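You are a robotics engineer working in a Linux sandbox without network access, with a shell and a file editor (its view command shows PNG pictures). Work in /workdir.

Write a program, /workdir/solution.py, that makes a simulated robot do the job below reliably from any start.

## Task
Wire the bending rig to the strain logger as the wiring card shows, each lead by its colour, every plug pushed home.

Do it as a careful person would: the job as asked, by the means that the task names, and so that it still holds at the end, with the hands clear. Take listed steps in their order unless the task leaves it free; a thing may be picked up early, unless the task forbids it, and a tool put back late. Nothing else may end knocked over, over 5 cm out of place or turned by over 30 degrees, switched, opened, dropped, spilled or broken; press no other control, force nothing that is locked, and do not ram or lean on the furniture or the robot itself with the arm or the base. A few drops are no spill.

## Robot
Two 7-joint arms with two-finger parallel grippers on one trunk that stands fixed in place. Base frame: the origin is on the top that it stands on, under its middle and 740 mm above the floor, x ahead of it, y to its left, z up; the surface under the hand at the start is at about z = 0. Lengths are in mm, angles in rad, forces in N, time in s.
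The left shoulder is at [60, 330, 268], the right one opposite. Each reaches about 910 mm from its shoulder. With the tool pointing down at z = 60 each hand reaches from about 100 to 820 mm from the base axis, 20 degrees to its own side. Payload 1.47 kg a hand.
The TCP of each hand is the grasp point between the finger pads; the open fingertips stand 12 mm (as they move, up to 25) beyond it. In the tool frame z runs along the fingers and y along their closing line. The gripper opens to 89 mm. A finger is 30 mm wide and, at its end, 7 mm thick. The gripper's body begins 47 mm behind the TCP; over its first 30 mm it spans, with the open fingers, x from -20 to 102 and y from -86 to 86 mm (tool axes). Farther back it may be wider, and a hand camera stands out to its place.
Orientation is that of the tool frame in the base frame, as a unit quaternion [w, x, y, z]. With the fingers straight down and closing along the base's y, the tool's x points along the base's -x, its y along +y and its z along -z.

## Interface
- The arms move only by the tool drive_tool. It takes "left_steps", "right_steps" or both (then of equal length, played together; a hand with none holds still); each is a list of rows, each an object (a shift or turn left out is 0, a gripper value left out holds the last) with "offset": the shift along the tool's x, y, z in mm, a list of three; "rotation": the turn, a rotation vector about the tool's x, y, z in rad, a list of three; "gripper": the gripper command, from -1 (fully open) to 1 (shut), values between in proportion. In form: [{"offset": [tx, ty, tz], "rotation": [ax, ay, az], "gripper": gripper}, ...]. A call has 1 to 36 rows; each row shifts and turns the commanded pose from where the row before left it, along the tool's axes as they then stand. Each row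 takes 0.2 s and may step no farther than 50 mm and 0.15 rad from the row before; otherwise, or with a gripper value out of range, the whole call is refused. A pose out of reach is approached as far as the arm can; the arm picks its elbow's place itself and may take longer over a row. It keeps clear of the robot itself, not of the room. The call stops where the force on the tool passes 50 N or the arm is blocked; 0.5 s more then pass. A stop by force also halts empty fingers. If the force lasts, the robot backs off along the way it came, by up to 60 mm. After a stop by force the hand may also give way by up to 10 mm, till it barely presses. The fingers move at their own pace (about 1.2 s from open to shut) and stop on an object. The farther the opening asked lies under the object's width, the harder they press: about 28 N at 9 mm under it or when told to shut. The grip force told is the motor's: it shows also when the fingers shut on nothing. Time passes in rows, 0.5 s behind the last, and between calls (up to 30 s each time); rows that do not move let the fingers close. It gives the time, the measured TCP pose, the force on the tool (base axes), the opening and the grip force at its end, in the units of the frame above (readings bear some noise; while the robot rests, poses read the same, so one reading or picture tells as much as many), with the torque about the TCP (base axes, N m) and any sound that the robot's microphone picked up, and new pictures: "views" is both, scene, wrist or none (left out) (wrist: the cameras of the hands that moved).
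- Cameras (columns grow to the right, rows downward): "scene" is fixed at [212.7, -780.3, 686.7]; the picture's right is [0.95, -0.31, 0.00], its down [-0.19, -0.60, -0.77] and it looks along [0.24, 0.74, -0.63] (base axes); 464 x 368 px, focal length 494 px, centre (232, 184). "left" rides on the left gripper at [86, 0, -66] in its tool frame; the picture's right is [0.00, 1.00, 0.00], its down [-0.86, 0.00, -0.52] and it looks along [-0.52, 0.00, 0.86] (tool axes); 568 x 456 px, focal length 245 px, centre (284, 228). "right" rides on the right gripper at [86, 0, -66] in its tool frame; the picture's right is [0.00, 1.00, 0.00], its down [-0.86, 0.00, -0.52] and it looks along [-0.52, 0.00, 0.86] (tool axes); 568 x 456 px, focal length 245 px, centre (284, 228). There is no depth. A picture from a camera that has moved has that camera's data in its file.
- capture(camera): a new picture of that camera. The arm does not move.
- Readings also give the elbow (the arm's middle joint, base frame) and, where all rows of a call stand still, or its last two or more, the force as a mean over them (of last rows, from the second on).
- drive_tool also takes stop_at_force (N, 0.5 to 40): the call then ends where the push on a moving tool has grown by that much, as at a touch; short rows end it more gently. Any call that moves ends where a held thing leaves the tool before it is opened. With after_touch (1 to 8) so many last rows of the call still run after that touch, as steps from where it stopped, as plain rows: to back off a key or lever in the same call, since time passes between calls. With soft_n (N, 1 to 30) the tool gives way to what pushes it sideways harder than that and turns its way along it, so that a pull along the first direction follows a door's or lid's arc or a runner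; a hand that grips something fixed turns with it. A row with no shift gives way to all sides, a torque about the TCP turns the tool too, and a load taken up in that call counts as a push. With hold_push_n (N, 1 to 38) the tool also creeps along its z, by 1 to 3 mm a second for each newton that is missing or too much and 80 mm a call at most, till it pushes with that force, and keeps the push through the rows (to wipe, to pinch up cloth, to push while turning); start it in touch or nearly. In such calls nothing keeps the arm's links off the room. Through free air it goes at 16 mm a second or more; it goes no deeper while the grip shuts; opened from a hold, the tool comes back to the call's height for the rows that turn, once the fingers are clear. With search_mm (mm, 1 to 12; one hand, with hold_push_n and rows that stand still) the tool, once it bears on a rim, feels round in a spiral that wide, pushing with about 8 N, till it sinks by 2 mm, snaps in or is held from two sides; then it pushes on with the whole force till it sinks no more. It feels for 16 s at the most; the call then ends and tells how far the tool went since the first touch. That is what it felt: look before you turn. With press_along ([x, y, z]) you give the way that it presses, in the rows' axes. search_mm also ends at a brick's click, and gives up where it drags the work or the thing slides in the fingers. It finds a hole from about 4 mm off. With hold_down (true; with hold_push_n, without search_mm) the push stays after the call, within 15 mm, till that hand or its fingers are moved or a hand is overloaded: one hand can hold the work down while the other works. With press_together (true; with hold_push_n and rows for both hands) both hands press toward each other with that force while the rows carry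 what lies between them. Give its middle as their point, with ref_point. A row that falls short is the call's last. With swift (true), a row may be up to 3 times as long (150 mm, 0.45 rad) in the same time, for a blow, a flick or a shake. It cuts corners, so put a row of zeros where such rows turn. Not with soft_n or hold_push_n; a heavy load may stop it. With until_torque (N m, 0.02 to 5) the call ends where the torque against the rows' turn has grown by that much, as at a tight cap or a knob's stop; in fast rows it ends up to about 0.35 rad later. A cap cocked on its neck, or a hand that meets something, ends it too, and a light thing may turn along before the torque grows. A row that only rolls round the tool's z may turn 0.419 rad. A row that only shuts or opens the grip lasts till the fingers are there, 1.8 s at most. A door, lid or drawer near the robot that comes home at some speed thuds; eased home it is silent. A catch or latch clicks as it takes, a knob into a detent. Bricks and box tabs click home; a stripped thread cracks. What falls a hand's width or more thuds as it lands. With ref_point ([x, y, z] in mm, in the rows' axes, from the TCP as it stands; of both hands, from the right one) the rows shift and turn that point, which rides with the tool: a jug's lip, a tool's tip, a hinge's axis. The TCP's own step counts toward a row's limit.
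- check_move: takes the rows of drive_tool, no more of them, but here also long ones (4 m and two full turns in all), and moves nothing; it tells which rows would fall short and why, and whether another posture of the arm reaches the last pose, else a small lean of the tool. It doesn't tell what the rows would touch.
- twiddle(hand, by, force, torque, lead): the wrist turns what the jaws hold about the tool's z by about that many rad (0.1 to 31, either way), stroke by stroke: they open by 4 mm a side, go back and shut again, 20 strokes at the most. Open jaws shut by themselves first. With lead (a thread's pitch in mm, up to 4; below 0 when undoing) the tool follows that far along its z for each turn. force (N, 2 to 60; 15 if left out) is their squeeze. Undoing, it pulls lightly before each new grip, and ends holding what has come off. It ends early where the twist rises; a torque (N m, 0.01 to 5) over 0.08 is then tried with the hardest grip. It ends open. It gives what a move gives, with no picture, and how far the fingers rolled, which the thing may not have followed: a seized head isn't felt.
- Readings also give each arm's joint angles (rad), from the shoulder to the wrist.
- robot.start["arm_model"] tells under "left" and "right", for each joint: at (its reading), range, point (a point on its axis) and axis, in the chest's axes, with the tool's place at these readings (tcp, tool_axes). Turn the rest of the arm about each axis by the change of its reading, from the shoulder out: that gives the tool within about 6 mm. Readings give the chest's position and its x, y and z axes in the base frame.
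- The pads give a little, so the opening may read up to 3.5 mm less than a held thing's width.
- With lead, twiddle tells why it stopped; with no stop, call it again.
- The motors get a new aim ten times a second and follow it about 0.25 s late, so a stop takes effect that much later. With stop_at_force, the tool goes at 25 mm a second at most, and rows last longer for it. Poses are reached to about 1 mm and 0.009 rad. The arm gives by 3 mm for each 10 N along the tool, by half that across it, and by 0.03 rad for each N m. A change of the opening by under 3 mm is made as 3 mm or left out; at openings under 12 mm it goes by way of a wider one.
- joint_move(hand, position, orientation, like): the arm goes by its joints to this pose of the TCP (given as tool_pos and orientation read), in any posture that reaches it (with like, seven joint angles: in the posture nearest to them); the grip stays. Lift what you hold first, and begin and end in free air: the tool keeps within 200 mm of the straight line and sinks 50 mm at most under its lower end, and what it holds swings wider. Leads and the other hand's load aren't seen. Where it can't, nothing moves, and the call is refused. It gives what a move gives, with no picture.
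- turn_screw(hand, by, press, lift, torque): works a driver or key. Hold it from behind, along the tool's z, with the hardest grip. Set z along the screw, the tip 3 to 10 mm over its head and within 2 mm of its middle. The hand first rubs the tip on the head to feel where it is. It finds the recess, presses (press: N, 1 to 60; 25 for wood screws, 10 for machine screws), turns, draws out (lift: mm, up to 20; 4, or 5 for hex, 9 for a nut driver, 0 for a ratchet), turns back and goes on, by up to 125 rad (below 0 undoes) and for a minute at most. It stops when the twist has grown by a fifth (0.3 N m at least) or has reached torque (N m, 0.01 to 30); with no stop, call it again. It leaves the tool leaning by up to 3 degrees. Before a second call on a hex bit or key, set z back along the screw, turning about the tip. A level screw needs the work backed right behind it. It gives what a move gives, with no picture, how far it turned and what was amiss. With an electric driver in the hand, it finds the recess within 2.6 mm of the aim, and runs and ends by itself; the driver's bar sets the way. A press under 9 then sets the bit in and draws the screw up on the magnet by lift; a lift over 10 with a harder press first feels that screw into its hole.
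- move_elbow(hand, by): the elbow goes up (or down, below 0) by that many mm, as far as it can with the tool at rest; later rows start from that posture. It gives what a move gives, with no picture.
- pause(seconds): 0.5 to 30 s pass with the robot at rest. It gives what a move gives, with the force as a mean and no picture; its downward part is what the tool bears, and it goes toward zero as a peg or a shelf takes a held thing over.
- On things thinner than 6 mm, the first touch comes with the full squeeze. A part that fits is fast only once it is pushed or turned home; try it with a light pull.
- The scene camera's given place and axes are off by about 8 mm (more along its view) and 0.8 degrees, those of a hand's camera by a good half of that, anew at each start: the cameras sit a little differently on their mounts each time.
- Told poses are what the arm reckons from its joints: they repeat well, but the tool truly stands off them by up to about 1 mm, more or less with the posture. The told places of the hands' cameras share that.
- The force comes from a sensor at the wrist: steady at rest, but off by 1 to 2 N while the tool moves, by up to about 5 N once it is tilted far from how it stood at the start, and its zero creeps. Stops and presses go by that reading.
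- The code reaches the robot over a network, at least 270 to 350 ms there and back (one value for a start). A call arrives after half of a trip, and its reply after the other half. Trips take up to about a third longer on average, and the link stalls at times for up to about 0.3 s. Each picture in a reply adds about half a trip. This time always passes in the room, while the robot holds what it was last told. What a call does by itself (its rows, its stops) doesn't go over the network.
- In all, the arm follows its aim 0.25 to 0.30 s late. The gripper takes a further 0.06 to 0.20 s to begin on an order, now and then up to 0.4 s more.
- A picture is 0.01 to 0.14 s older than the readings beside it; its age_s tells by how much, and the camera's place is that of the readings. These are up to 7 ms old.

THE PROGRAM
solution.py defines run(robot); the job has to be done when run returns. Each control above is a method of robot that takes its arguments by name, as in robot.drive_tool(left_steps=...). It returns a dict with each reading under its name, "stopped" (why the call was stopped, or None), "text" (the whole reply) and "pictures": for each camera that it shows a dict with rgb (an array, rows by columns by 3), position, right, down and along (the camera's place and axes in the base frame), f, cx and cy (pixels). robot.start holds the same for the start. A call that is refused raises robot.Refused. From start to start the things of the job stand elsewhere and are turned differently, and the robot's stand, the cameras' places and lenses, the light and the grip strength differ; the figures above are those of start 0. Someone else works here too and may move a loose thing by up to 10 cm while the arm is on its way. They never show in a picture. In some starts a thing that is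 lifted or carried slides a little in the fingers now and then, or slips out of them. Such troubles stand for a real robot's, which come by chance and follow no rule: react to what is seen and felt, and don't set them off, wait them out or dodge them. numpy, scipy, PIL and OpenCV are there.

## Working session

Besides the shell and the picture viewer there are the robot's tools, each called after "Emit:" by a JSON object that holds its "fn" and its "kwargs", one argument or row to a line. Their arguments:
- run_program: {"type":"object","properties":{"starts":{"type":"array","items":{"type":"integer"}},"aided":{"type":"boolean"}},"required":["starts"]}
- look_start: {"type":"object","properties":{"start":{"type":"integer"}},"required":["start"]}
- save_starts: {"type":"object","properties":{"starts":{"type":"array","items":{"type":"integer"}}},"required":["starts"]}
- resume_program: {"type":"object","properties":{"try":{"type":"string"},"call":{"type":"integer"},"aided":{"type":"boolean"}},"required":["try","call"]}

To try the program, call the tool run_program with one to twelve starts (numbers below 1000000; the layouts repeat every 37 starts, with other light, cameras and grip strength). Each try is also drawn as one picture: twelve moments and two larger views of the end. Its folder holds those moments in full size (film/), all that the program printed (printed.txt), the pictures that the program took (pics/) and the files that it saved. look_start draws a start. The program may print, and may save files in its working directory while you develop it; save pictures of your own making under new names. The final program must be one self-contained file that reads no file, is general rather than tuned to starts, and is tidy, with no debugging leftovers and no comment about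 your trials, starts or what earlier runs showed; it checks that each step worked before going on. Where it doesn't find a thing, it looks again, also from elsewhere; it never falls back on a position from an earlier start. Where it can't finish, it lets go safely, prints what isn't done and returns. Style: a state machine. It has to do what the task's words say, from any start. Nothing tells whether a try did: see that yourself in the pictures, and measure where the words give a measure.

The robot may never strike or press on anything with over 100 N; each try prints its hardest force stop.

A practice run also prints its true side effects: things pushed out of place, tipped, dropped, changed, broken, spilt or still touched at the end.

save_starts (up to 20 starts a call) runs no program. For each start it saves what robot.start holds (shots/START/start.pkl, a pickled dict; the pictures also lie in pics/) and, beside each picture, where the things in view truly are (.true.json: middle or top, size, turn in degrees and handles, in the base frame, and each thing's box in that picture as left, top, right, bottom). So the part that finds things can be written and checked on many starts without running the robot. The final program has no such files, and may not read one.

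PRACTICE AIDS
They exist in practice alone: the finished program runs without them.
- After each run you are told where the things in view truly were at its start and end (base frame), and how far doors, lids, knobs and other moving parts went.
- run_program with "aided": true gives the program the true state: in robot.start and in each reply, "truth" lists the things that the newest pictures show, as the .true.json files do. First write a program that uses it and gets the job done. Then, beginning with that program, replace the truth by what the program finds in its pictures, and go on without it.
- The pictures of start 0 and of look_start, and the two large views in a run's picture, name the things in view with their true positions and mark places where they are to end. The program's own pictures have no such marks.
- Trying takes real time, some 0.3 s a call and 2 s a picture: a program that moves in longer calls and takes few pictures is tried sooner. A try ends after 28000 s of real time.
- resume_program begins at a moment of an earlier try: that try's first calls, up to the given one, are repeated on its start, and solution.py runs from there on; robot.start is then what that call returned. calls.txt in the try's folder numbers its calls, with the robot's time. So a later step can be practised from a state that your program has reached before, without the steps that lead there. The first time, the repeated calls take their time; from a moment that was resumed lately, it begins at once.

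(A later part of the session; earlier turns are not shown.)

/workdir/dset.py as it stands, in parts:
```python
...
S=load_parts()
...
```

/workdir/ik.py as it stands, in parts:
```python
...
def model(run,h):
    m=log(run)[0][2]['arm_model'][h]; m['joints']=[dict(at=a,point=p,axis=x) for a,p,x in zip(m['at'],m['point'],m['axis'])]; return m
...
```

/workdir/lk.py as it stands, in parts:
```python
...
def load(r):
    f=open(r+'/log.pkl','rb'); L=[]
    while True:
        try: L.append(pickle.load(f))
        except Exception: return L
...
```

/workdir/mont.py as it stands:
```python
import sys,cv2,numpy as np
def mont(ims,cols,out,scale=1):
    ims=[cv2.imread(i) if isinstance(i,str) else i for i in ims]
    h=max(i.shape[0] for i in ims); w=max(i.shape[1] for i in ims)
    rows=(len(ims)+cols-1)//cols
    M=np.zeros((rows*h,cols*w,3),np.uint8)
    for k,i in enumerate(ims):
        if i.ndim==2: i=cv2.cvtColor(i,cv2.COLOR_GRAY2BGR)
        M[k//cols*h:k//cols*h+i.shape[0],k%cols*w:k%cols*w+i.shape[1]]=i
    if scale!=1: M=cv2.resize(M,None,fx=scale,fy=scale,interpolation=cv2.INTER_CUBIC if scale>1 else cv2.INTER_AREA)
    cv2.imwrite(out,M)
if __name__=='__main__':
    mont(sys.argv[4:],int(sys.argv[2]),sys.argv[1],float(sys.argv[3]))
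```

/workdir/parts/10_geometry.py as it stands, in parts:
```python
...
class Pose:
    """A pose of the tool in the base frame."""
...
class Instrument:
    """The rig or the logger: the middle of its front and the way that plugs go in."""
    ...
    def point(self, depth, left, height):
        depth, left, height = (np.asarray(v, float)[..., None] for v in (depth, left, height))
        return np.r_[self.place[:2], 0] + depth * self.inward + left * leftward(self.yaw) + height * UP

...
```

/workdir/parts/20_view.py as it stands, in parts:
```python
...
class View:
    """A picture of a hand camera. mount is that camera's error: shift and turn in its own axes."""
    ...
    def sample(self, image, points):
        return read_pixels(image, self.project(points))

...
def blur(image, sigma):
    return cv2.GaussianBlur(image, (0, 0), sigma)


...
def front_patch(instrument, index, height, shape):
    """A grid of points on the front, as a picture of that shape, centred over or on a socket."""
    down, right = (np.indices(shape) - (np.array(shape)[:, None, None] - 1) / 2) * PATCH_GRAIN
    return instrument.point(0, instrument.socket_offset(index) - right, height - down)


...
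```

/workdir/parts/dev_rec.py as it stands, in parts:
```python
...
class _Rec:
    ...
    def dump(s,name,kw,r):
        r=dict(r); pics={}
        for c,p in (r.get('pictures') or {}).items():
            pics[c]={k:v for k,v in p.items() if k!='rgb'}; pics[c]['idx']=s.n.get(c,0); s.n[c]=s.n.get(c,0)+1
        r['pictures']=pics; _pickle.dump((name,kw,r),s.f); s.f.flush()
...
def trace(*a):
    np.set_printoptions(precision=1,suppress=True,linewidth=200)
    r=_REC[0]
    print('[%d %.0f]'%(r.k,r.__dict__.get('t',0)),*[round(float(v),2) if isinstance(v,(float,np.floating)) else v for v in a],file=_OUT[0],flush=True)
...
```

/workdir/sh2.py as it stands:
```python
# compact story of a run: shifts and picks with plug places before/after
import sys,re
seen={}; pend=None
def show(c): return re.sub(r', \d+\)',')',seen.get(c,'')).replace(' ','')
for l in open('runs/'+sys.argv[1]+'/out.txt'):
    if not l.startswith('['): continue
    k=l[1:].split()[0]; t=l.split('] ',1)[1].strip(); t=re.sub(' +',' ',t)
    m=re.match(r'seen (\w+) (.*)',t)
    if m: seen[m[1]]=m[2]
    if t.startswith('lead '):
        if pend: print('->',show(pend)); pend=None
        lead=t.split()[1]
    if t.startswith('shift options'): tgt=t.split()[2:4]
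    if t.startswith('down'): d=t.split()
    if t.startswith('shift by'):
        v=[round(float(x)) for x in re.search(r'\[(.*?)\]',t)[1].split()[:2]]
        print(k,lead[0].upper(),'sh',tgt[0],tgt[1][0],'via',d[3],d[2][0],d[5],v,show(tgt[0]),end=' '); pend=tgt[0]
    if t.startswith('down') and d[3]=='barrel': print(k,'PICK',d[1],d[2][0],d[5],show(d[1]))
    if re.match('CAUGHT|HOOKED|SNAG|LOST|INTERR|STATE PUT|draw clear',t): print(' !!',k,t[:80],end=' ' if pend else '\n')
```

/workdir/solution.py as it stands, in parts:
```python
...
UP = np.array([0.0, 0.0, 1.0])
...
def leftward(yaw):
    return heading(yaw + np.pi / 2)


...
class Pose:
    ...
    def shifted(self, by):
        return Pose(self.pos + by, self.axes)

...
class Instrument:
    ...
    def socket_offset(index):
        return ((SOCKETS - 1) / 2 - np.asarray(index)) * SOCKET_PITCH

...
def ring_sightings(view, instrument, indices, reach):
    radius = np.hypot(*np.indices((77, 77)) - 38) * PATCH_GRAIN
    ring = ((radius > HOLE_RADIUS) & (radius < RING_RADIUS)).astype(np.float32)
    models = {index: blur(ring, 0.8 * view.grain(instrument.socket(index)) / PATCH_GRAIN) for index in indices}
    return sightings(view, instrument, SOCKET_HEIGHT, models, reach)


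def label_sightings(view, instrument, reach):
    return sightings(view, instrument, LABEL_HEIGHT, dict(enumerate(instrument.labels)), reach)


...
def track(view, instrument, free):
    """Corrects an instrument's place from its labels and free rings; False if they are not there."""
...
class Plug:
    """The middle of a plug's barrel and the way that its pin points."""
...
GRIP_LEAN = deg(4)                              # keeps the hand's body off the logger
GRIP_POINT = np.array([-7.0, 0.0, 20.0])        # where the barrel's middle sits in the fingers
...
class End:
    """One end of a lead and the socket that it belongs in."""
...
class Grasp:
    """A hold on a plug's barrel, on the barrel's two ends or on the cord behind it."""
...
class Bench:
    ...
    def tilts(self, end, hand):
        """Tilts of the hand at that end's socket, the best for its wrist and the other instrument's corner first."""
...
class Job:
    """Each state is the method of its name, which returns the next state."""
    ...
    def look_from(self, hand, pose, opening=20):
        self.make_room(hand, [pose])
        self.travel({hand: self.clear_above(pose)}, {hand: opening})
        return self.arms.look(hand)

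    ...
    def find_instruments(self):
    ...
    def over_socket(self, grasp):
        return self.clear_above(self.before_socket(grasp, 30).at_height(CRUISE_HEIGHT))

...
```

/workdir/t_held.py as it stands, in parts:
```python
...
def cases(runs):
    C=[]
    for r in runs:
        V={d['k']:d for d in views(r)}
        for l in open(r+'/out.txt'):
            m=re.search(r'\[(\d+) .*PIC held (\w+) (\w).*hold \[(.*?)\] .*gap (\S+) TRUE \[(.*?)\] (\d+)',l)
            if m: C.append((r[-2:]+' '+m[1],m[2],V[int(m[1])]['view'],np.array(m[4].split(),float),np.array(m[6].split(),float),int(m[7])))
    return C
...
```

```bash
cd /workdir && for s in 47 555006 74025 370002 740009 925011 41 63 59 50 37023; do echo == $s; grep -E "\] cal " runs/029_start$s/out.txt | sed 's/.*\] \[/[/' | tr '\n' ' '; grep -E "reloc" runs/029_start$s/out.txt | cut -c1-100 | head -3;  grep -E "PIC held" runs/029_start$s/out.txt | sed 's/ hold.*//; s/.*PIC held //; s/track //; s/  */ /g; s/ 0\. *\]/]/' | uniq | tr '\n' ';' | cut -c1-700; echo; done
```

```text
== 47
[458.7 166.8   8.4] [ 461.9 -143.3   -1. ] yellow left True [0.3 0.1];yellow right True [-0.1 -0.2];blue left True [-0.4 -0.1];blue right True [ 0.1 -0.];white left True [ 0.7 -0.1];white right True [0.4 0.1];green right True [-0.2 -0.4];green left True [-0.1 0.4];orange right False [0. 0.];orange left True [ 0.9 -0.1];orange right False [0. 0.];red right True [ 0.2 -0.6];red left False [0. 0.];

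== 555006
[429.8  63.7   9.5] [ 402.6 -246.1   -3.9] white left True [-0.2 0.];white right True [-0.5 -0.4];blue left True [ 0. -0.1];blue right True [0.1 0.7];yellow right True [ 0.3 -0.5];yellow left True [-0. -0.1];green right True [-0.5 0.6];green left True [-0.3 -0.];orange right False [0. 0.];orange left True [ 0.3 -0.5];orange right False [0. 0.];red left True [-0.6 0.3];red right True [-0. 0.3];

== 74025
[489.3 148.    3.2] [ 441.4 -171.5   -4.9] yellow right True [-0.3 -0.2];yellow left True [0.2 0.];blue left True [-0.3 -0.];blue right True [ 0.4 -0.1];white left True [ 0.2 -0.];white right True [-0.7 0.2];green right True [ 0.1 -0.];orange right True [0.2 0.2];orange left True [-0.2 0.];red left True [0.3 0.5];red right True [-0. -0.];

== 370002
[468.8 155.1  14.2] [ 458.5 -166.1    6.4] green left True [ 0.7 -0.1];green right True [ 0.3 -0.6];yellow right True [0. 0.7];yellow left True [-0.3 0.3];blue left True [-0.2 -0.2];blue right True [-0.2 0.];white left True [ 0.1 -0.1];white right True [ 0.2 -0.2];orange left True [-0.6 -0.];orange right True [0.2 0.1];red right True [-0.6 -0.1];red left True [0.5 0.2];

== 740009
[472.6 216.6  -5.7] [ 460.7 -101.5   -4.9] yellow right True [0.1 0.1];yellow left True [-0.3 0.2];white left True [-0. -0.2];white right True [-0.3 -0.1];green right True [0. 0.1];green left True [0.1 0.3];red left True [-0.4 0.1];red right True [-0.3 0.];orange right True [-0.1 0.1];orange left True [-1. -0.7];blue left True [ 1. -0.];blue right True [-0.2 -0.1];

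== 925011
[408.1 111.2  -3.2] [ 425.7 -216.1    4.1] yellow right True [-0.7 0.1];yellow left True [0.1 0.1];white left True [0.7 0.];white right True [-0.1 -0.4];green right True [-0.6 0.];green left True [ 0. -0.2];blue left True [-0.2 0.2];blue right True [0.5 0.1];red right True [-0.7 0.1];red left True [ 0.1 -0.2];orange left True [-0.3 0.1];orange right True [ 0.1 -0.6];

== 41
[500.9 111.7   1. ] [ 465.6 -211.    -0.3] yellow left True [-0.2 -0.2];yellow right True [-0.2 0.4];white left True [0.2 0.2];white right True [ 0. -0.3];green left True [-0.3 -0.2];green right True [-0.6 0.1];blue left True [0.2 0.2];blue right True [0.2 0.2];red right True [-0.1 -0.5];red left True [ 0.8 -0.4];orange left True [0.3 0.4];orange right True [0.6 0.3];

== 63
[451.4 154.2  -0.9] [ 468.3 -161.9    0.1] white right True [-0.2 -0.2];white left True [-0.8 -0.];green left True [1.1 0.4];green right True [0.4 0.2];yellow right True [ 0.2 -0.2];yellow left True [-0.5 -0.1];blue left True [ 0.1 -0.];blue right True [-0. 0.1];orange left True [-2.2 -0.8];orange right True [-1.5 -0.2];red right True [0. 0.7];red left True [0.6 1.2];

== 59
[431.7 164.3   2.6] [ 439.3 -157.5   -0.9] blue left True [-0.1 0.];blue right True [-0.2 0.2];green right True [ 0.3 -0.2];green left True [ 0.1 -0.1];white left True [0.2 0.5];white right True [ 0.2 -0.2];red right True [-1. 0.3];red left True [ 0.1 -0.2];orange right True [ 1.4 -0.];orange left True [ 0.3 -0.];yellow right True [-1. -0.3];yellow left True [ 0.1 -0.1];

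== 50
[338.1 114.3   2.5] [ 360.1 -207.    -1.2] [59 84] PIC relocated left [337.7 114.5   2.4]
[125 233] PIC relocated left [338.  114.3   2.4]
yellow left True [0.1 0.1];yellow right True [-0. 0.];blue left True [ 0. -0.2];blue right True [ 0.1 -0.3];green right True [ 0.4 -0.2];green left True [0.3 0.1];white left True [-0.2 -0.7];white right True [0. 0.];red right True [ 0.5 -0.];red left True [0.4 0.7];orange right True [-0.3 0.6];orange left True [-0.1 -0.5];

== 37023
[389.  100.9   4.2] [ 410.2 -208.9   -0.9] blue left True [0. 0.1];blue right True [-0.2 0.];yellow left True [ 0.1 -0.1];yellow right True [-0. -0.1];white left True [-0.1 -0.];white right True [ 0.2 -0.3];green right True [0.1 0.8];green left True [ 0.5 -0.3];red right True [-0.4 0.3];red left True [0.9 0.4];orange right True [ 0.4 -0.8];orange left True [-0.6 -0.1];
```

```bash
cd /workdir && ls -d runs/*/pics | head; ls shots | head -50 | tr '\n' ' '; ls tmp/*.pkl | tr '\n' ' '; echo; python3 sh2.py 029_start74025 | cut -c1-190; grep -n "green" runs/029_start74025/out.txt | cut -c1-180 | sed -n 8,60p
```

```text
0 1 10 11 12 13 14 15 16 17 18 19 2 20 21 22 23 24 25 26 3 4 5 6 7 8 9 tmp/det.pkl tmp/layouts.pkl tmp/shifts_019.pkl tmp/shifts_020.pkl 
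66 Y sh yellow r via ends l 1.25 [-115, 199] [(417,266,88),(396,-259,-92)] -> [(303,468,95),(401,-48,-82)]
88 Y sh yellow r via ends r 1.7 [-49, -22] [(303,468,95),(401,-48,-82)] -> [(309,455,101),(359,-69,-85)]
111 Y sh green l via ends l 1.0 [-8, 74] [(416,137,56),(315,-366,-105)] -> [(410,214,63),(326,-304,-96)]
132 Y sh yellow r via ends r 1.17 [-2, -24] [(309,454,102),(359,-70,-84)] -> [(313,430,103),(357,-95,-86)]
152 Y sh yellow r via cord r 3.49 [76, 55] [(313,430,103),(357,-95,-86)] -> [(299,469,109),(374,-35,-100)]
170 PICK yellow r 0.75 [(299,469,109),(374,-35,-100)]
176 PICK yellow l 0.0 [(299,469,109),(374,-35,-100)]
227 PICK blue l 0.0 [(327,274,88),(307,-254,-93)]
233 PICK blue r 0.0 [(327,274,88),(307,-254,-93)]
311 W sh white r via ends r 1.39 [-64, 0] [(363,242,82),(380,-281,-84)] -> [(362,241,78),(316,-283,-92)]
329 PICK white l 0.0 [(362,241,78),(316,-283,-92)]
335 PICK white r 0.0 [(362,241,78),(316,-283,-92)]
384 PICK green r 0.0 [(318,4,85),(331,-329,-122)]
445 PICK orange r 0.0 [(282,267,83),(215,-256,-96)]
451 PICK orange l 0.0 [(282,267,83),(215,-256,-96)]
507 R sh red r via ends r 1.72 [92, -67] [(180,256,88),(163,-272,-91)] -> [(181,183,96),(256,-338,-90)]
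524 PICK red l 0.0 [(181,183,96),(256,-338,-90)]
530 PICK red r 0.0 [(181,183,96),(256,-338,-90)]
94:[143 265] seen green [(410, 213, 67, 78), (326, -304, -96, 80)]
113:[164 316] seen green [(414, 216, 87, 76), (329, -304, -92, 79)]
165:[220 421] seen green [(345, 7, 75, 72), (335, -329, -111, 77)]
174:[223 421] shift options green left 92 [('ends', 'r', 'r', 1.2, -1.5)]
232:[302 564] seen green [(344, 5, 76, 71), (335, -330, -111, 78)]
250:[322 610] seen green [(341, 5, 75, 78), (331, -330, -121, 80)]
258:[325 610] shift options green left 97 [('ends', 'r', 'r', 1.6, -1.0)]
301:[378 703] seen green [(318, 4, 85, 73), (331, -329, -122, 78)]
305:[378 703] lead green gor
306:[378 703] choose green left None 138.42
307:[379 703] shift options green left 271 [('ends', 'r', 'r', 1.3, -1.4)]
308:[380 703] choose green right ('right', 26, 0.0) 97.37
310:[382 709] PIC close green right [(array([-0.1, -0.5]), 0, 77)]
311:[384 716] down green right barrel cost 0.0 touched True off [-0.2  0.4 -0.4] [-0.5 -0.5  0.1]
314:[390 723] tilt green right 0.0 [ 0. -5.  5.]
316:[392 734] PIC held green right track True [ 0.1 -0.   0. ] hold [-7.5  0.  20.5] seen [-7.  -0.6 20.8] 4.7 0.61 gap 14.0 
317:[392 734] fit green False 2.86
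324:[400 749] INSERTED green right True [-2.9  0.1 -3.1]
331:[408 761] seen green [(320, 4, 83, 66)]
335:[408 761] lead green gor
336:[408 761] choose green left None 136.53
337:[408 761] shift options green left 251 []
343:[414 772] seen green [(319, 3, 84, 67)]
347:[414 772] lead green gor
348:[414 772] choose green left None 136.91
349:[414 772] shift options green left 248 []
355:[420 782] seen green [(320, 3, 82, 63)]
359:[420 782] lead green gor
360:[420 782] choose green left None 136.47
361:[420 782] shift options green left 249 []
367:[426 792] seen green [(320, 5, 84, 66)]
371:[426 792] lead green gor
372:[426 792] choose green left None 136.95
373:[426 792] shift options green left 253 []
379:[432 802] seen green [(320, 4, 83, 67)]
383:[432 802] lead green gor
384:[432 802] choose green left None 136.49
385:[433 802] shift options green left 251 [('ends', 'l', 'l', 20.0, -9.2)]
528:[614 1148]   seat green False None None
537:[619 1158]   seat green True 0.25 0.68ls: cannot access 'runs/*/pics': No such file or directory
```

```bash
cd /workdir && cat lk.py; python3 - <<'EOF'
import pickle,numpy as np
np.set_printoptions(precision=2,suppress=True,linewidth=200)
f=open('runs/029_start44/log.pkl','rb'); k=0
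while k<112:
    n,kw,r=pickle.load(f)
    if k in range(84,112) and 'left_joint angles' in r: print(k,n,list(kw)[:3],np.array(r['left_tool_pos']),np.array(r['left_orientation']),np.array(r['left_joint angles']),np.array(r['left_elbow']),(r.get('stopped') or '')[:50])
    k+=1
EOF
```

```text
import pickle,sys,numpy as np
np.set_printoptions(precision=2,suppress=True,linewidth=200)
def load(r):
    f=open(r+'/log.pkl','rb'); L=[]
    while True:
        try: L.append(pickle.load(f))
        except Exception: return L
if __name__=='__main__':
    L=load('runs/'+sys.argv[1]); h=sys.argv[2]
    for k in range(int(sys.argv[3]),int(sys.argv[4])+1):
        n,kw,r=L[k]
        if h+'_tool_pos' not in r: print(k,n); continue
        print(k,n,{a:b for a,b in kw.items() if 'steps' not in a and a not in('ref_point','press_along')},r['time'],'pos',r[h+'_tool_pos'],'F',r[h+'_ft_force'],'T',r[h+'_wrist_torque'],'gap',r[h+'_finger_gap'],'q',r[h+'_joint angles'] if len(sys.argv)>5 else '',(r['stopped'] or '')[:600])
86 drive_tool ['left_steps'] [407.3 -17.2 135.1] [ 0.1   0.18  0.98 -0.02] [ 1.6   0.12 -0.8   2.29 -0.01  0.58 -2.68] [ 94.8 257.  554.9] 
88 drive_tool ['left_steps'] [406.7 -16.9 140.9] [ 0.21  0.18  0.96 -0.04] [ 1.67  0.02 -0.87  2.44 -0.49  0.34 -2.27] [ 96.1 287.9 560. ] 
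89 drive_tool ['left_steps', 'stop_at_force'] [408.2 -17.1  31.3] [ 0.21  0.18  0.96 -0.04] [ 1.42  0.39 -0.59  2.48 -0.17 -0.03 -2.44] [111.9 184.9 522.9] stopped in row 30 (left hand): the force on the to
90 drive_tool ['left_steps'] [407.3 -16.2  31.4] [ 0.2   0.18  0.96 -0.03] [ 1.43  0.39 -0.61  2.47 -0.17 -0.02 -2.44] [110.1 185.  522.9] 
91 drive_tool ['left_steps'] [407.8 -16.5  33.5] [ 0.21  0.18  0.96 -0.04] [ 1.44  0.38 -0.61  2.48 -0.17 -0.02 -2.44] [109.9 187.  524. ] 
92 drive_tool ['left_steps'] [407.2 -16.1  38.9] [ 0.2   0.18  0.96 -0.04] [ 1.45  0.36 -0.63  2.48 -0.18  0.   -2.44] [108.1 191.  526.8] 
93 drive_tool ['left_steps', 'stop_at_force'] [275.8  40.5  46.8] [ 0.2   0.18  0.96 -0.04] [ 2.74  0.29 -1.69  2.9  -0.28 -0.04 -2.14] [  9.1 252.2 551. ] 
94 drive_tool ['left_steps', 'stop_at_force'] [252.   51.   46.6] [ 0.21  0.18  0.96 -0.04] [ 2.99  0.32 -1.86  2.96 -0.24 -0.03 -2.11] [ -8.9 268.9 551. ] 
95 drive_tool ['left_steps', 'stop_at_force'] [252.5  51.2  34.6] [ 0.2   0.18  0.96 -0.04] [ 2.78  0.33 -1.66  2.96 -0.26 -0.09 -2.08] [ -5.1 249.9 546.8] 
96 drive_tool ['left_steps'] [252.5  51.1  34.6] [ 0.2   0.18  0.96 -0.04] [ 2.78  0.33 -1.66  2.96 -0.26 -0.09 -2.08] [ -5.1 249.9 546.8] 
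97 drive_tool ['left_steps'] [252.4  51.1  64.3] [ 0.2   0.18  0.96 -0.04] [ 3.06  0.55 -1.63  2.88  1.05  0.2  -3.05] [-85.  265.8 519.9] 
98 drive_tool ['left_steps', 'stop_at_force'] [253.4  49.9  64.2] [ 0.2   0.18  0.96 -0.04] [ 3.06  0.55 -1.62  2.88  1.05  0.19 -3.05] [-84.  265.  520.2] 
99 drive_tool ['left_steps', 'right_steps'] [252.6  49.4  65.1] [ 0.2   0.18  0.96 -0.04] [ 3.06  0.55 -1.63  2.88  1.05  0.2  -3.05] [-87.1 266.1 519. ] 
100 drive_tool ['left_steps'] [252.6  49.4  65. ] [ 0.2   0.18  0.96 -0.04] [ 3.06  0.55 -1.63  2.88  1.05  0.2  -3.05] [-86.  266.1 519. ] 
101 drive_tool ['left_steps'] [254.   48.2  63.8] [ 0.21  0.22  0.95 -0.03] [ 3.06  0.5  -1.64  2.88  0.95  0.15 -3.08] [-71.8 266.  526.9] 
102 drive_tool ['right_steps'] [254.   48.2  63.8] [ 0.21  0.22  0.95 -0.03] [ 3.06  0.5  -1.64  2.88  0.96  0.15 -3.08] [-72.9 266.1 527. ] 
103 drive_tool ['left_steps', 'stop_at_force'] [254.9  47.9  64.7] [ 0.21  0.22  0.95 -0.03] [ 3.06  0.5  -1.64  2.88  0.95  0.16 -3.08] [-73.  266.2 526. ] 
104 drive_tool ['left_steps', 'stop_at_force'] [256.   47.9  65.4] [ 0.21  0.22  0.95 -0.03] [ 3.06  0.5  -1.65  2.88  0.94  0.16 -3.08] [-72.  266.1 527.1] 
105 drive_tool ['right_steps', 'stop_at_force'] [256.   48.6  65.5] [ 0.21  0.22  0.95 -0.03] [ 3.06  0.5  -1.65  2.88  0.94  0.16 -3.08] [-72.1 267.2 527. ] 
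106 drive_tool ['left_steps', 'right_steps'] [256.9  48.   66.3] [ 0.21  0.22  0.95 -0.03] [ 3.06  0.5  -1.66  2.88  0.94  0.16 -3.08] [-73.  267.  527.1] 
107 drive_tool ['left_steps'] [256.9  48.   66.2] [ 0.21  0.22  0.95 -0.03] [ 3.06  0.5  -1.66  2.88  0.94  0.16 -3.08] [-73.  267.  527.1] 
108 drive_tool ['left_steps'] [257.6  47.3  64.5] [ 0.21  0.27  0.94 -0.01] [ 3.06  0.46 -1.68  2.89  0.8   0.13 -3.08] [-61.2 267.  533.1] 
109 drive_tool ['right_steps'] [257.6  47.3  64.6] [ 0.21  0.27  0.94 -0.01] [ 3.06  0.46 -1.68  2.89  0.81  0.13 -3.08] [-61.2 267.  533.1] 
110 drive_tool ['left_steps', 'stop_at_force'] [258.4  46.8  65.4] [ 0.21  0.27  0.94 -0.01] [ 3.06  0.47 -1.68  2.89  0.8   0.13 -3.08] [-62.1 267.  532. ] 
111 drive_tool ['left_steps', 'stop_at_force'] [259.2  47.5  65.4] [ 0.21  0.27  0.94 -0.01] [ 3.06  0.46 -1.69  2.89  0.8   0.13 -3.08] [-61.  267.1 533. ] 
```

```bash
cd /workdir && cat > tmp/x_track.py <<'EOF'

def run(robot):
    job=Job(robot); arms=job.arms; job.find_instruments(); out=[]
    for h,ins in job.bench.instruments.items():
        for k in (0,1,4,5):
            e=End('red',ins,k,h); g=Grasp(e,'barrel',h,None,26,0,plug=Plug(GRIP_POINT,np.array([-np.cos(GRIP_LEAN),0,np.sin(GRIP_LEAN)])),tilt=job.bench.tilts(e,h)[0])
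            p=job.over_socket(g)
            for name,q in (('over',p),('side',p.shifted(-np.sign(ins.socket_offset(k))*55*leftward(ins.yaw))),('low',p.shifted(-np.sign(ins.socket_offset(k))*55*leftward(ins.yaw)-25*UP))):
                try: v=job.look_from(h,q,14)
                except Interrupted: continue
                out.append((h,k,name,dict(arms.readings['pictures'][h]),v.tool.pos,v.tool.axes,v.opening))
                trace(h,k,name,[s[1] for s in label_sightings(v,ins,10)],[s[1] for s in ring_sightings(v,ins,[k],10)],track(v,replace(ins),[k]))
    _pickle.dump((arms.mounts,{h:(i.kind,i.place,i.labels) for h,i in job.bench.instruments.items()},out),open('track.pkl','wb'))
EOF
cat parts/[0-9]*.py tmp/x_track.py parts/dev_rec.py > solution.py; python3 - <<'EOF'
import glob,pickle,numpy as np
from lk import load
np.set_printoptions(precision=2,suppress=True,linewidth=200)
for r in sorted(glob.glob('runs/029_*')):
    L=load(r)
    for h in ('left','right'):
        Q=np.array([x[2][h+'_joint angles'] for x in L[55:] if h+'_joint angles' in x[2]]); print(r[9:].ljust(12),h[0],Q.min(0),Q.max(0))
print(L[0][2]['arm_model']['left'])
EOF
```

```text
start370002  l [-0.91 -0.92 -0.43  2.12 -0.57  0.22 -3.  ] [ 0.69  0.36  1.64  3.09  1.09  1.55 -0.96]
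start370002  r [-0.44 -1.23 -1.54  2.   -1.38  0.14 -2.89] [2.08 0.36 0.57 3.15 0.43 1.94 0.15]
start37023   l [-0.28 -1.44 -1.48  2.02 -1.39  0.32 -2.84] [2.24 0.27 1.71 3.13 0.91 2.12 1.01]
start37023   r [-0.29 -1.34 -1.55  2.05 -1.39  0.14 -2.74] [ 2.27 -0.01  0.2   3.16  0.14  1.93  0.09]
start41      l [-3.06 -0.72 -0.21  1.8  -0.73  0.37 -3.07] [0.49 1.24 2.81 3.08 1.29 1.79 1.14]
start41      r [-0.21 -1.37 -1.82  2.04 -1.37  0.11 -3.04] [2.33 0.14 0.29 3.16 0.22 2.02 0.45]
start44      l [ 0.62 -0.99 -2.75  2.08 -3.05 -0.92 -3.08] [ 3.08  0.55 -0.59  2.96  1.05  1.6  -1.32]
start44      r [-0.04 -2.02 -1.5   2.13 -1.53  0.42 -3.06] [ 1.21 -0.01 -0.16  3.07  0.05  2.02 -1.21]
start47      l [-0.42 -1.65 -1.3   1.53 -1.54  0.22 -3.08] [2.42 0.69 1.07 3.16 1.17 2.32 1.63]
start47      r [-0.69 -1.86 -1.56  2.04 -1.48  0.36 -3.06] [ 2.55  0.23  1.02  3.16  0.57  2.05 -0.01]
start50      l [-0.36 -1.33 -1.49  1.89 -1.42  0.29 -2.87] [1.84 0.44 1.03 3.16 0.68 1.85 1.29]
start50      r [-0.29 -1.66 -1.62  1.3  -1.37  0.36 -2.96] [2.42 0.88 0.88 3.16 0.57 2.32 1.49]
start555006  l [-2.62 -0.43  1.2   2.07 -0.83  0.17 -3.02] [-0.36  1.07  2.63  2.93  1.03  1.68 -0.04]
start555006  r [-0.24 -1.73 -1.67  2.1  -1.61  0.39 -3.06] [ 2.19  0.13  0.04  3.16  0.07  1.69 -0.01]
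start59      l [-0.55 -1.37 -1.08  2.03 -1.05  0.33 -3.  ] [2.18 0.21 1.03 3.16 0.66 2.05 0.74]
start59      r [-0.09 -1.29 -1.01  2.12 -1.31  0.11 -2.84] [1.48 0.21 0.95 3.15 0.67 1.57 0.52]
start63      l [-0.76 -1.29 -1.67  2.07 -1.3   0.42 -3.08] [2.5  0.18 1.31 3.1  0.74 1.87 0.76]
start63      r [-0.58 -1.24 -1.84  2.09 -1.36  0.36 -3.01] [ 2.57  0.2   0.95  3.16  0.55  1.76 -0.3 ]
start740009  l [ 0.03 -1.06 -1.88  1.62 -0.87  0.36 -2.9 ] [2.11 0.71 0.59 3.16 1.36 1.64 0.82]
start740009  r [-0.39 -1.37 -1.75  2.06 -1.45  0.16 -3.06] [2.1  0.39 0.71 3.1  0.49 1.96 0.14]
start74025   l [-0.51 -1.31 -1.81  1.84 -1.43  0.4  -3.06] [2.56 0.45 0.64 3.06 0.94 1.9  0.27]
start74025   r [-1.27 -1.33 -1.48  1.42 -1.44  0.08 -3.04] [2.03 0.79 2.06 3.16 0.81 1.91 0.24]
start925011  l [-0.48 -1.1  -0.73  2.05 -0.69  0.36 -2.94] [1.08 0.33 0.56 3.16 1.04 1.53 0.03]
start925011  r [-0.38 -1.09 -1.58  2.11 -1.15  0.18 -2.78] [ 2.06  0.06  0.63  3.16  0.53  1.6  -0.24]
{'at': [0.7114, -0.3262, -0.09076, 2.12546, -0.03037, 1.34233, -2.50699], 'range': [[-3.05433, 3.05433], [-2.02458, 2.05949], [-3.05433, 3.05433], [-0.05236, 3.15905], [-3.05433, 3.05433], [-1.65806, 3.10669], [-3.05433, 3.05433]], 'point': [[60.0, 330.0, 0.0], [60.0, 330.0, 0.0], [-11.1, 391.3, 277.6], [29.5, 362.6, 294.3], [314.1, 156.9, 291.8], [314.1, 156.9, 291.8], [375.4, 112.1, 194.7]], 'axis': [[0.0, 0.0, -1.0], [0.6529, 0.7575, 0.0], [0.2428, -0.2092, -0.9473], [0.5852, 0.8104, -0.029], [-0.7855, 0.5754, 0.2276], [0.5911, 0.8066, 0.0005], [0.0006, -0.0011, 1.0]], 'slides': [False, False, False, False, False, False, False], 'tcp': [375.3, 112.3, 44.9], 'tool_axes': [[-1.0, -0.0022, 0.0006], [-0.0022, 1.0, 0.0011], [-0.0006, 0.0011, -1.0]]}
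```

Emit:
{"fn": "run_program", "kwargs": {
  "starts": [555006,47,50,41],
  "aided": true
}}

```text
start 555006: the program ran to its end; ended at 122 s after 99 calls; force stops 0; side effects: none; picture: runs/030_start555006/film.png
truly, at the start (base frame, mm): green lead middle [282.0, -112.0, 3.0]; green plug middle [282.0, 153.0, 7.0], turned 0.0 degrees; green plug middle [282.0, -377.0, 7.0], turned -1.0 degrees; red lead middle [167.0, -138.0, 3.0]; red plug middle [156.0, 127.0, 7.0], turned 2.0 degrees; red plug middle [178.0, -403.0, 7.0], turned 1.0 degrees; yellow lead middle [371.0, -116.0, 3.0]; yellow plug middle [378.0, 149.0, 7.0], turned 179.0 degrees; yellow plug middle [364.0, -380.0, 7.0], turned -2.0 degrees; blue lead middle [330.0, -206.0, 3.0]; blue plug middle [366.0, 56.0, 7.0], turned -7.0 degrees; blue plug middle [291.0, -468.0, 7.0], turned 172.0 degrees; white lead middle [336.0, -35.0, 4.0]; white plug middle [337.0, 228.0, 7.0], turned 177.0 degrees; white plug middle [383.0, -293.0, 7.0], turned 18.0 degrees; orange lead middle [219.0, -111.0, 3.0]
truly, at the end (base frame, mm): green lead middle [282.0, -112.0, 3.0]; green plug middle [282.0, 153.0, 7.0], turned 0.0 degrees; green plug middle [282.0, -377.0, 7.0], turned -1.0 degrees; red lead middle [167.0, -138.0, 3.0]; red plug middle [156.0, 127.0, 7.0], turned 2.0 degrees; red plug middle [178.0, -403.0, 7.0], turned 1.0 degrees; yellow lead middle [371.0, -116.0, 3.0]; yellow plug middle [378.0, 149.0, 7.0], turned 179.0 degrees; yellow plug middle [364.0, -380.0, 7.0], turned -2.0 degrees; blue lead middle [330.0, -206.0, 3.0]; blue plug middle [366.0, 56.0, 7.0], turned -7.0 degrees; blue plug middle [291.0, -468.0, 7.0], turned 172.0 degrees; white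 lead middle [336.0, -35.0, 4.0]; white plug middle [383.0, -293.0, 7.0], turned 18.0 degrees; orange lead middle [219.0, -111.0, 3.0]; orange plug middle [224.0, 154.0, 7.0], turned -175.0 degrees

start 47: the program ran to its end; ended at 116 s after 98 calls; force stops 0; side effects: none; picture: runs/030_start47/film.png
truly, at the start (base frame, mm): green lead middle [332.0, -10.0, 4.0]; green plug middle [332.0, 255.0, 7.0], turned 180.0 degrees; green plug middle [331.0, -275.0, 7.0], turned -2.0 degrees; red lead middle [149.0, -92.0, 3.0]; red plug middle [191.0, -354.0, 7.0], turned 8.0 degrees; yellow lead middle [406.0, -10.0, 3.0]; yellow plug middle [412.0, 255.0, 7.0], turned 179.0 degrees; yellow plug middle [402.0, -275.0, 7.0], turned -1.0 degrees; blue lead middle [336.0, 94.0, 3.0]; blue plug middle [384.0, 349.0, 7.0], turned -1.0 degrees; blue plug middle [293.0, -158.0, 7.0], turned -169.0 degrees; white lead middle [365.0, 8.0, 5.0]; white plug middle [302.0, 255.0, 8.0], turned 18.0 degrees; white plug middle [369.0, -256.0, 7.0], turned -180.0 degrees; orange lead middle [213.0, -47.0, 3.0]; orange plug middle [198.0, 218.0, 7.0], turned -171.0 degrees
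truly, at the end (base frame, mm): green lead middle [332.0, -10.0, 4.0]; green plug middle [331.0, -275.0, 7.0], turned -2.0 degrees; red lead middle [149.0, -92.0, 3.0]; red plug middle [191.0, -354.0, 7.0], turned 8.0 degrees; yellow lead middle [406.0, -10.0, 3.0]; yellow plug middle [412.0, 255.0, 7.0], turned 179.0 degrees; yellow plug middle [402.0, -275.0, 7.0], turned -1.0 degrees; blue lead middle [336.0, 94.0, 3.0]; blue plug middle [384.0, 349.0, 7.0], turned -1.0 degrees; blue plug middle [293.0, -158.0, 7.0], turned -169.0 degrees; white lead middle [365.0, 8.0, 5.0]; white plug middle [302.0, 255.0, 8.0], turned 18.0 degrees; white plug middle [369.0, -256.0, 7.0], turned -180.0 degrees; orange lead middle [213.0, -47.0, 3.0]; orange plug middle [198.0, 218.0, 7.0], turned -171.0 degrees; orange plug middle [226.0, -312.0, 7.0], turned 3.0 degrees

start 50: the program ran to its end; ended at 125 s after 96 calls; force stops 0; side effects: none; picture: runs/030_start50/film.png
truly, at the start (base frame, mm): green lead middle [237.0, -133.0, 3.0]; green plug middle [243.0, 132.0, 7.0], turned -1.0 degrees; green plug middle [232.0, -398.0, 7.0], turned -2.0 degrees; red lead middle [148.0, 38.0, 5.0]; red plug middle [224.0, 292.0, 7.0], turned -17.0 degrees; red plug middle [107.0, -219.0, 7.0], turned -177.0 degrees; yellow lead middle [318.0, -154.0, 3.0]; yellow plug middle [301.0, 111.0, 7.0], turned -176.0 degrees; yellow plug middle [337.0, -418.0, 7.0], turned 4.0 degrees; blue lead middle [217.0, -47.0, 3.0]; blue plug middle [220.0, 217.0, 7.0], turned -3.0 degrees; white lead middle [272.0, -22.0, 3.0]; white plug middle [283.0, 243.0, 7.0], turned 178.0 degrees; white plug middle [260.0, -286.0, 7.0], turned 178.0 degrees; orange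 lead middle [168.0, -107.0, 5.0]; orange plug middle [166.0, 158.0, 7.0], turned 0.0 degrees
truly, at the end (base frame, mm): green lead middle [237.0, -133.0, 3.0]; green plug middle [243.0, 132.0, 7.0], turned -1.0 degrees; green plug middle [232.0, -398.0, 7.0], turned -2.0 degrees; red lead middle [148.0, 38.0, 5.0]; yellow lead middle [318.0, -154.0, 3.0]; yellow plug middle [301.0, 111.0, 7.0], turned -176.0 degrees; yellow plug middle [337.0, -418.0, 7.0], turned 4.0 degrees; blue lead middle [217.0, -47.0, 3.0]; blue plug middle [220.0, 217.0, 7.0], turned -3.0 degrees; blue plug middle [213.0, -312.0, 7.0], turned 179.0 degrees; white lead middle [272.0, -22.0, 3.0]; white plug middle [283.0, 243.0, 7.0], turned 178.0 degrees; white plug middle [260.0, -286.0, 7.0], turned 178.0 degrees; orange lead middle [168.0, -107.0, 5.0]; orange plug middle [166.0, 158.0, 7.0], turned 0.0 degrees; strain logger middle [420.0, -207.0, 55.0], turned -91.0 degrees

start 41: the program ran to its end; ended at 119 s after 98 calls; force stops 0; side effects: none; picture: runs/030_start41/film.png
truly, at the start (base frame, mm): green lead middle [337.0, -133.0, 3.0]; green plug middle [332.0, 131.0, 7.0], turned 1.0 degrees; green plug middle [342.0, -398.0, 7.0], turned 1.0 degrees; red lead middle [246.0, 18.0, 3.0]; red plug middle [272.0, 282.0, 7.0], turned -5.0 degrees; red plug middle [205.0, -243.0, 7.0], turned 167.0 degrees; yellow lead middle [435.0, 15.0, 3.0]; yellow plug middle [438.0, 280.0, 7.0], turned 180.0 degrees; yellow plug middle [432.0, -250.0, 7.0], turned -1.0 degrees; blue lead middle [314.0, -41.0, 3.0]; blue plug middle [317.0, 224.0, 7.0], turned -1.0 degrees; blue plug middle [307.0, -306.0, 7.0], turned 179.0 degrees; white lead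 middle [403.0, -180.0, 3.0]; white plug middle [373.0, 84.0, 7.0], turned -173.0 degrees; white plug middle [432.0, -443.0, 7.0], turned -173.0 degrees; orange lead middle [212.0, -105.0, 3.0]
truly, at the end (base frame, mm): green lead middle [337.0, -133.0, 3.0]; green plug middle [332.0, 131.0, 7.0], turned 1.0 degrees; green plug middle [342.0, -398.0, 7.0], turned 1.0 degrees; red lead middle [246.0, 18.0, 3.0]; red plug middle [272.0, 282.0, 7.0], turned -5.0 degrees; red plug middle [205.0, -243.0, 7.0], turned 167.0 degrees; yellow lead middle [435.0, 15.0, 3.0]; yellow plug middle [438.0, 280.0, 7.0], turned 180.0 degrees; yellow plug middle [432.0, -250.0, 7.0], turned -1.0 degrees; blue lead middle [314.0, -41.0, 3.0]; blue plug middle [317.0, 224.0, 7.0], turned -1.0 degrees; blue plug middle [307.0, -306.0, 7.0], turned 179.0 degrees; white lead middle [403.0, -180.0, 3.0]; white plug middle [373.0, 84.0, 7.0], turned -173.0 degrees; white plug middle [432.0, -443.0, 7.0], turned -173.0 degrees; orange lead middle [212.0, -105.0, 3.0]
```

```bash
cd /workdir && for s in 555006 47 50 41; do echo == $s; grep -E "over|side|low" runs/030_start$s/out.txt | sed 's/^[^]]*\] //; s/, /,/g; s/left/l/; s/right/r/' | paste - - - ; done; cat > t_track.py <<'EOF'
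from dset import *
from mont import mont
def views(s):
    m,I,out=pickle.load(open('runs/030_start%d/track.pkl'%s,'rb'))
    for h,k,name,pic,pos,axes,op in out:
        yield h,k,name,S.View(pic,S.Pose(pos,axes),op,m[h]),S.Instrument(*I[h])
if __name__=='__main__':
    F=[]
    for s,hh,kk in ((555006,'right',4),(47,'left',1)):
        for h,k,name,v,i in views(s):
            if h==hh and k==kk: F.append(v.rgb.astype(np.uint8))
    mont(F,3,'tmp/m.png',1)
EOF
python3 t_track.py
```

```text
== 555006
l 0 over [2,3,4] [] True	l 0 side [3,4,5] [0] True	l 0 low [3,4,5] [] True
l 1 over [3,4,5] [] True	l 1 side [0,4,5] [1] True	l 1 low [0,4,5] [] True
l 4 over [0,1,2] [4] True	l 4 side [0,1,5] [4] True	l 4 low [0,5] [4] True
l 5 over [2,3] [] True	l 5 side [1,2] [] True	l 5 low [] [] False
r 0 over [2,3,4] [0] True	r 0 side [3,4,5] [0] True	r 0 low [3,4] [0] True
r 1 over [3,4,5] [1] True	r 1 side [0,4,5] [1] True	r 1 low [0,5] [1] True
r 4 over [1] [] False	r 4 side [0,1,5] [] True	r 4 low [0,5] [] True
r 5 over [2,3] [] True	r 5 side [1,2] [] True	r 5 low [] [] False
== 47
l 0 over [2,3] [] True	l 0 side [3] [] False	l 0 low [3] [] False
l 1 over [3] [1] True	l 1 side [0,4,5] [] True	l 1 low [0,4] [] True
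l 4 over [1,2] [4] True	l 4 side [0,1,5] [4] True	l 4 low [0,5] [4] True
l 5 over [3] [] False	l 5 side [1] [] False	l 5 low [] [] False
r 0 over [2,3,4] [0] True	r 0 side [3,4,5] [0] True	r 0 low [4] [] False
r 1 over [3,4,5] [1] True	r 1 side [0,4,5] [1] True	r 1 low [0,5] [1] True
r 4 over [1,2] [] True	r 4 side [0,1,5] [] True	r 4 low [0,5] [] True
r 5 over [2,3] [] True	r 5 side [0,1,2] [] True	r 5 low [1] [] False
== 50
l 0 over [2,3,4] [0] True	l 0 side [3,4,5] [0] True	l 0 low [4] [] False
l 1 over [3,4,5] [1] True	l 1 side [0,4,5] [1] True	l 1 low [0,5] [] True
l 4 over [0,1,2] [4] True	l 4 side [0,1,5] [] True	l 4 low [0,1,5] [] True
l 5 over [1,2,3] [5] True	l 5 side [0,1,2] [] True	l 5 low [0,1] [] True
r 0 over [2,3,4] [0] True	r 0 side [3,4,5] [0] True	r 0 low [4,5] [] True
r 1 over [3,4,5] [1] True	r 1 side [0,4,5] [1] True	r 1 low [0,5] [] True
r 4 over [1,2] [] True	r 4 side [0,1,5] [] True	r 4 low [0,5] [] True
r 5 over [2,3] [] True	r 5 side [1,2] [] True	r 5 low [1] [] False
== 41
l 0 over [2,3,4] [] True	l 0 side [3,4,5] [] True	l 0 low [4] [] False
l 1 over [3,4,5] [1] True	l 1 side [0,4,5] [1] True	l 1 low [0,5] [] True
l 4 over [0,1,2] [4] True	l 4 side [0,1,5] [4] True	l 4 low [0,1,5] [] True
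l 5 over [2,3] [] True	l 5 side [0,1,2] [] True	l 5 low [] [] False
r 0 over [2,3,4] [0] True	r 0 side [3,4,5] [0] True	r 0 low [3,4,5] [] True
r 1 over [3,4,5] [1] True	r 1 side [0,4,5] [1] True	r 1 low [0,4,5] [1] True
r 4 over [1,2] [] True	r 4 side [0,1,5] [] True	r 4 low [0,5] [] True
r 5 over [2,3] [] True	r 5 side [1,2] [] True	r 5 low [1] [] False
```

View /workdir/tmp/m.png

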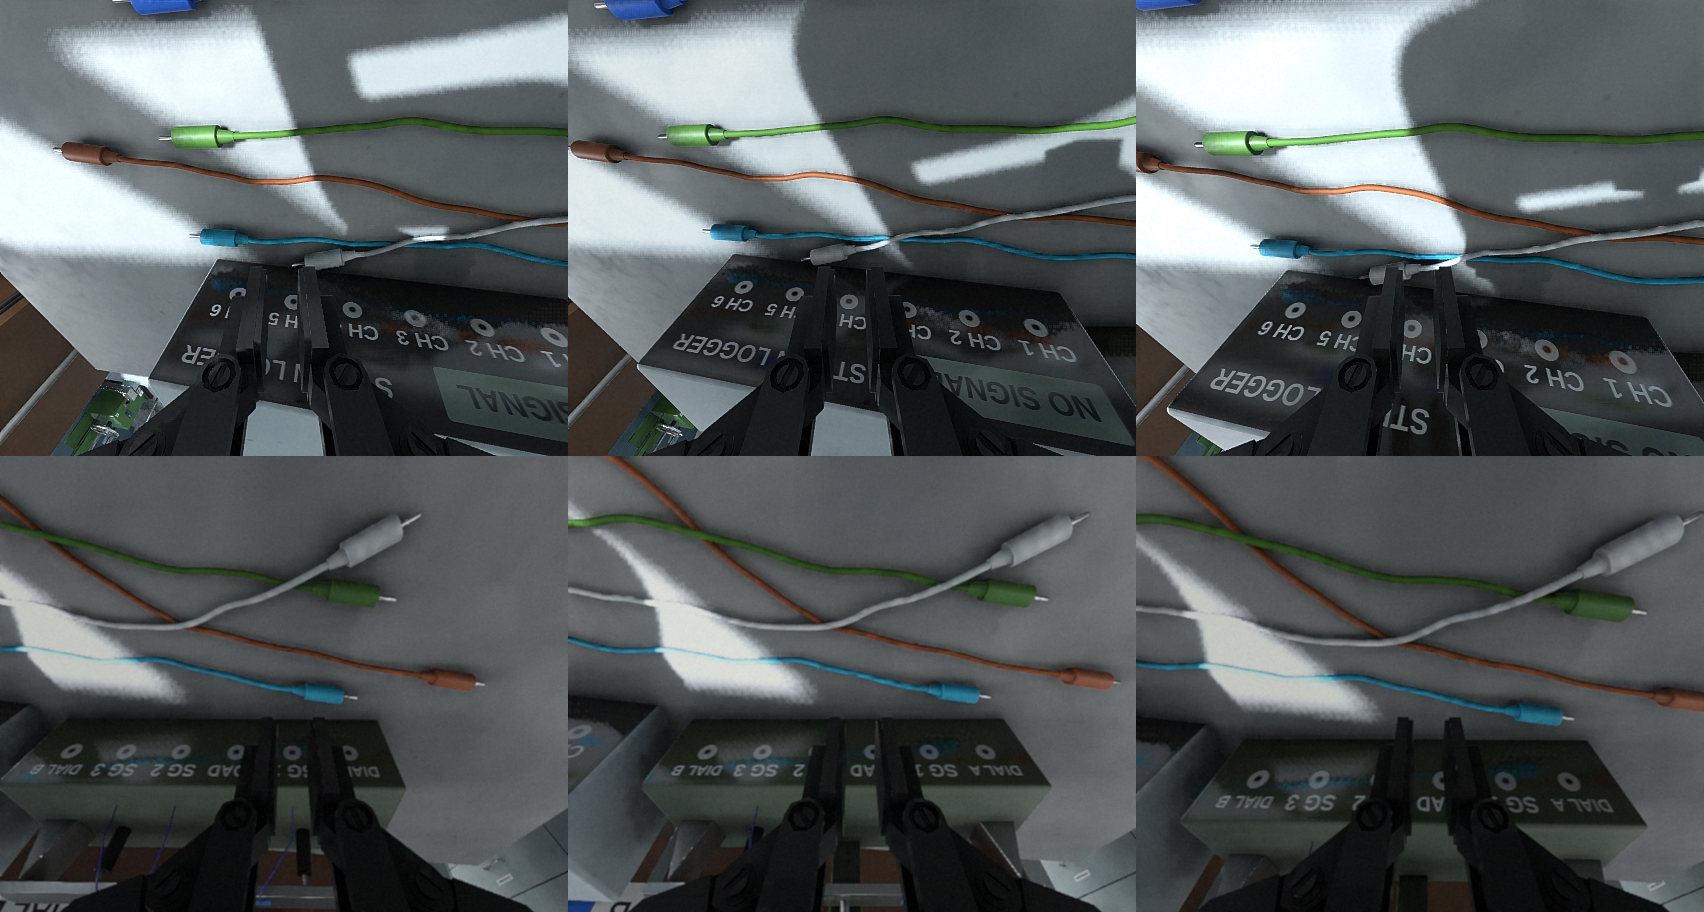

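```bash
cd /workdir && cat > t_track2.py <<'EOF'
from t_track import *
V=[(s,*x) for s in (555006,47,50,41) for x in views(s)]
def ncc(v,i,k,height,model,pre,mk=None):
    m=40; patch=v.sample(v.shade,S.front_patch(i,k,height,np.add(model.shape,2*m)))
    match=cv2.matchTemplate(pre(patch),pre(model),cv2.TM_CCOEFF_NORMED); r,c=np.unravel_index(match.argmax(),match.shape)
    return match.max(),(c-m)/4,(r-m)/4
hp=lambda a,b,t=None:(lambda p:(lambda q:np.tanh(q/(t*q.std()+1e-6)) if t else q)(S.blur(p,a)-S.blur(p,b)))
for name,pre in dict(raw=lambda p:p,h1_12=hp(1,12),h2_12=hp(2,12),h2_8=hp(2,8),h3_8=hp(3,8),h3_6=hp(3,6),t2_8=hp(2,8,1),t3_8=hp(3,8,1),t2_12=hp(2,12,1)).items():
    R=[];Fa=[]
    for s,h,k,nm,v,i in V:
        for j in range(6):
            pts=i.point(0,i.socket_offset(j)+np.array([0,-16,16,0,0]),57+np.array([0,0,0,-6,6]))
            if v.sample(v.unhidden,pts).min()>.99:
                R.append(ncc(v,i,j,57,i.labels[j]/i.labels[j].mean(),pre))
                i2=S.replace(i,place=i.place+[np.random.choice([-25,25,0]),np.random.choice([-22,22]),0]); Fa.append(ncc(v,i2,j,57,i.labels[j]/i.labels[j].mean(),pre)[0])
    R=np.array(R); print(name,len(R),'ncc',(100*np.percentile(R[:,0],[0,2,10,25,50])).round(),'off>1.5',(np.hypot(R[:,1],R[:,2])>1.5).sum(),'rms',np.sqrt(np.median(R[:,1:]**2,0)).round(2).tolist(),'false',(100*np.percentile(Fa,[50,90,99,100])).round())
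EOF
python3 t_track2.py
```

```text
raw 235 ncc [59. 68. 83. 91. 96.] off>1.5 0 rms [0.25, 0.25] false [30. 46. 54. 59.]
h1_12 235 ncc [83. 88. 92. 95. 97.] off>1.5 0 rms [0.25, 0.25] false [28. 40. 49. 50.]
h2_12 235 ncc [84. 88. 93. 96. 98.] off>1.5 0 rms [0.25, 0.25] false [31. 42. 52. 55.]
h2_8 235 ncc [83. 90. 93. 96. 98.] off>1.5 0 rms [0.25, 0.25] false [26. 40. 48. 50.]
h3_8 235 ncc [84. 90. 93. 96. 98.] off>1.5 0 rms [0.25, 0.25] false [29. 42. 52. 53.]
h3_6 235 ncc [84. 91. 94. 97. 98.] off>1.5 0 rms [0.25, 0.25] false [26. 39. 47. 49.]
t2_8 235 ncc [84. 87. 91. 94. 96.] off>1.5 0 rms [0.25, 0.25] false [26. 36. 45. 47.]
t3_8 235 ncc [84. 87. 91. 95. 97.] off>1.5 0 rms [0.25, 0.25] false [27. 40. 48. 50.]
t2_12 235 ncc [81. 85. 89. 94. 96.] off>1.5 0 rms [0.25, 0.25] false [28. 42. 54. 55.]
```

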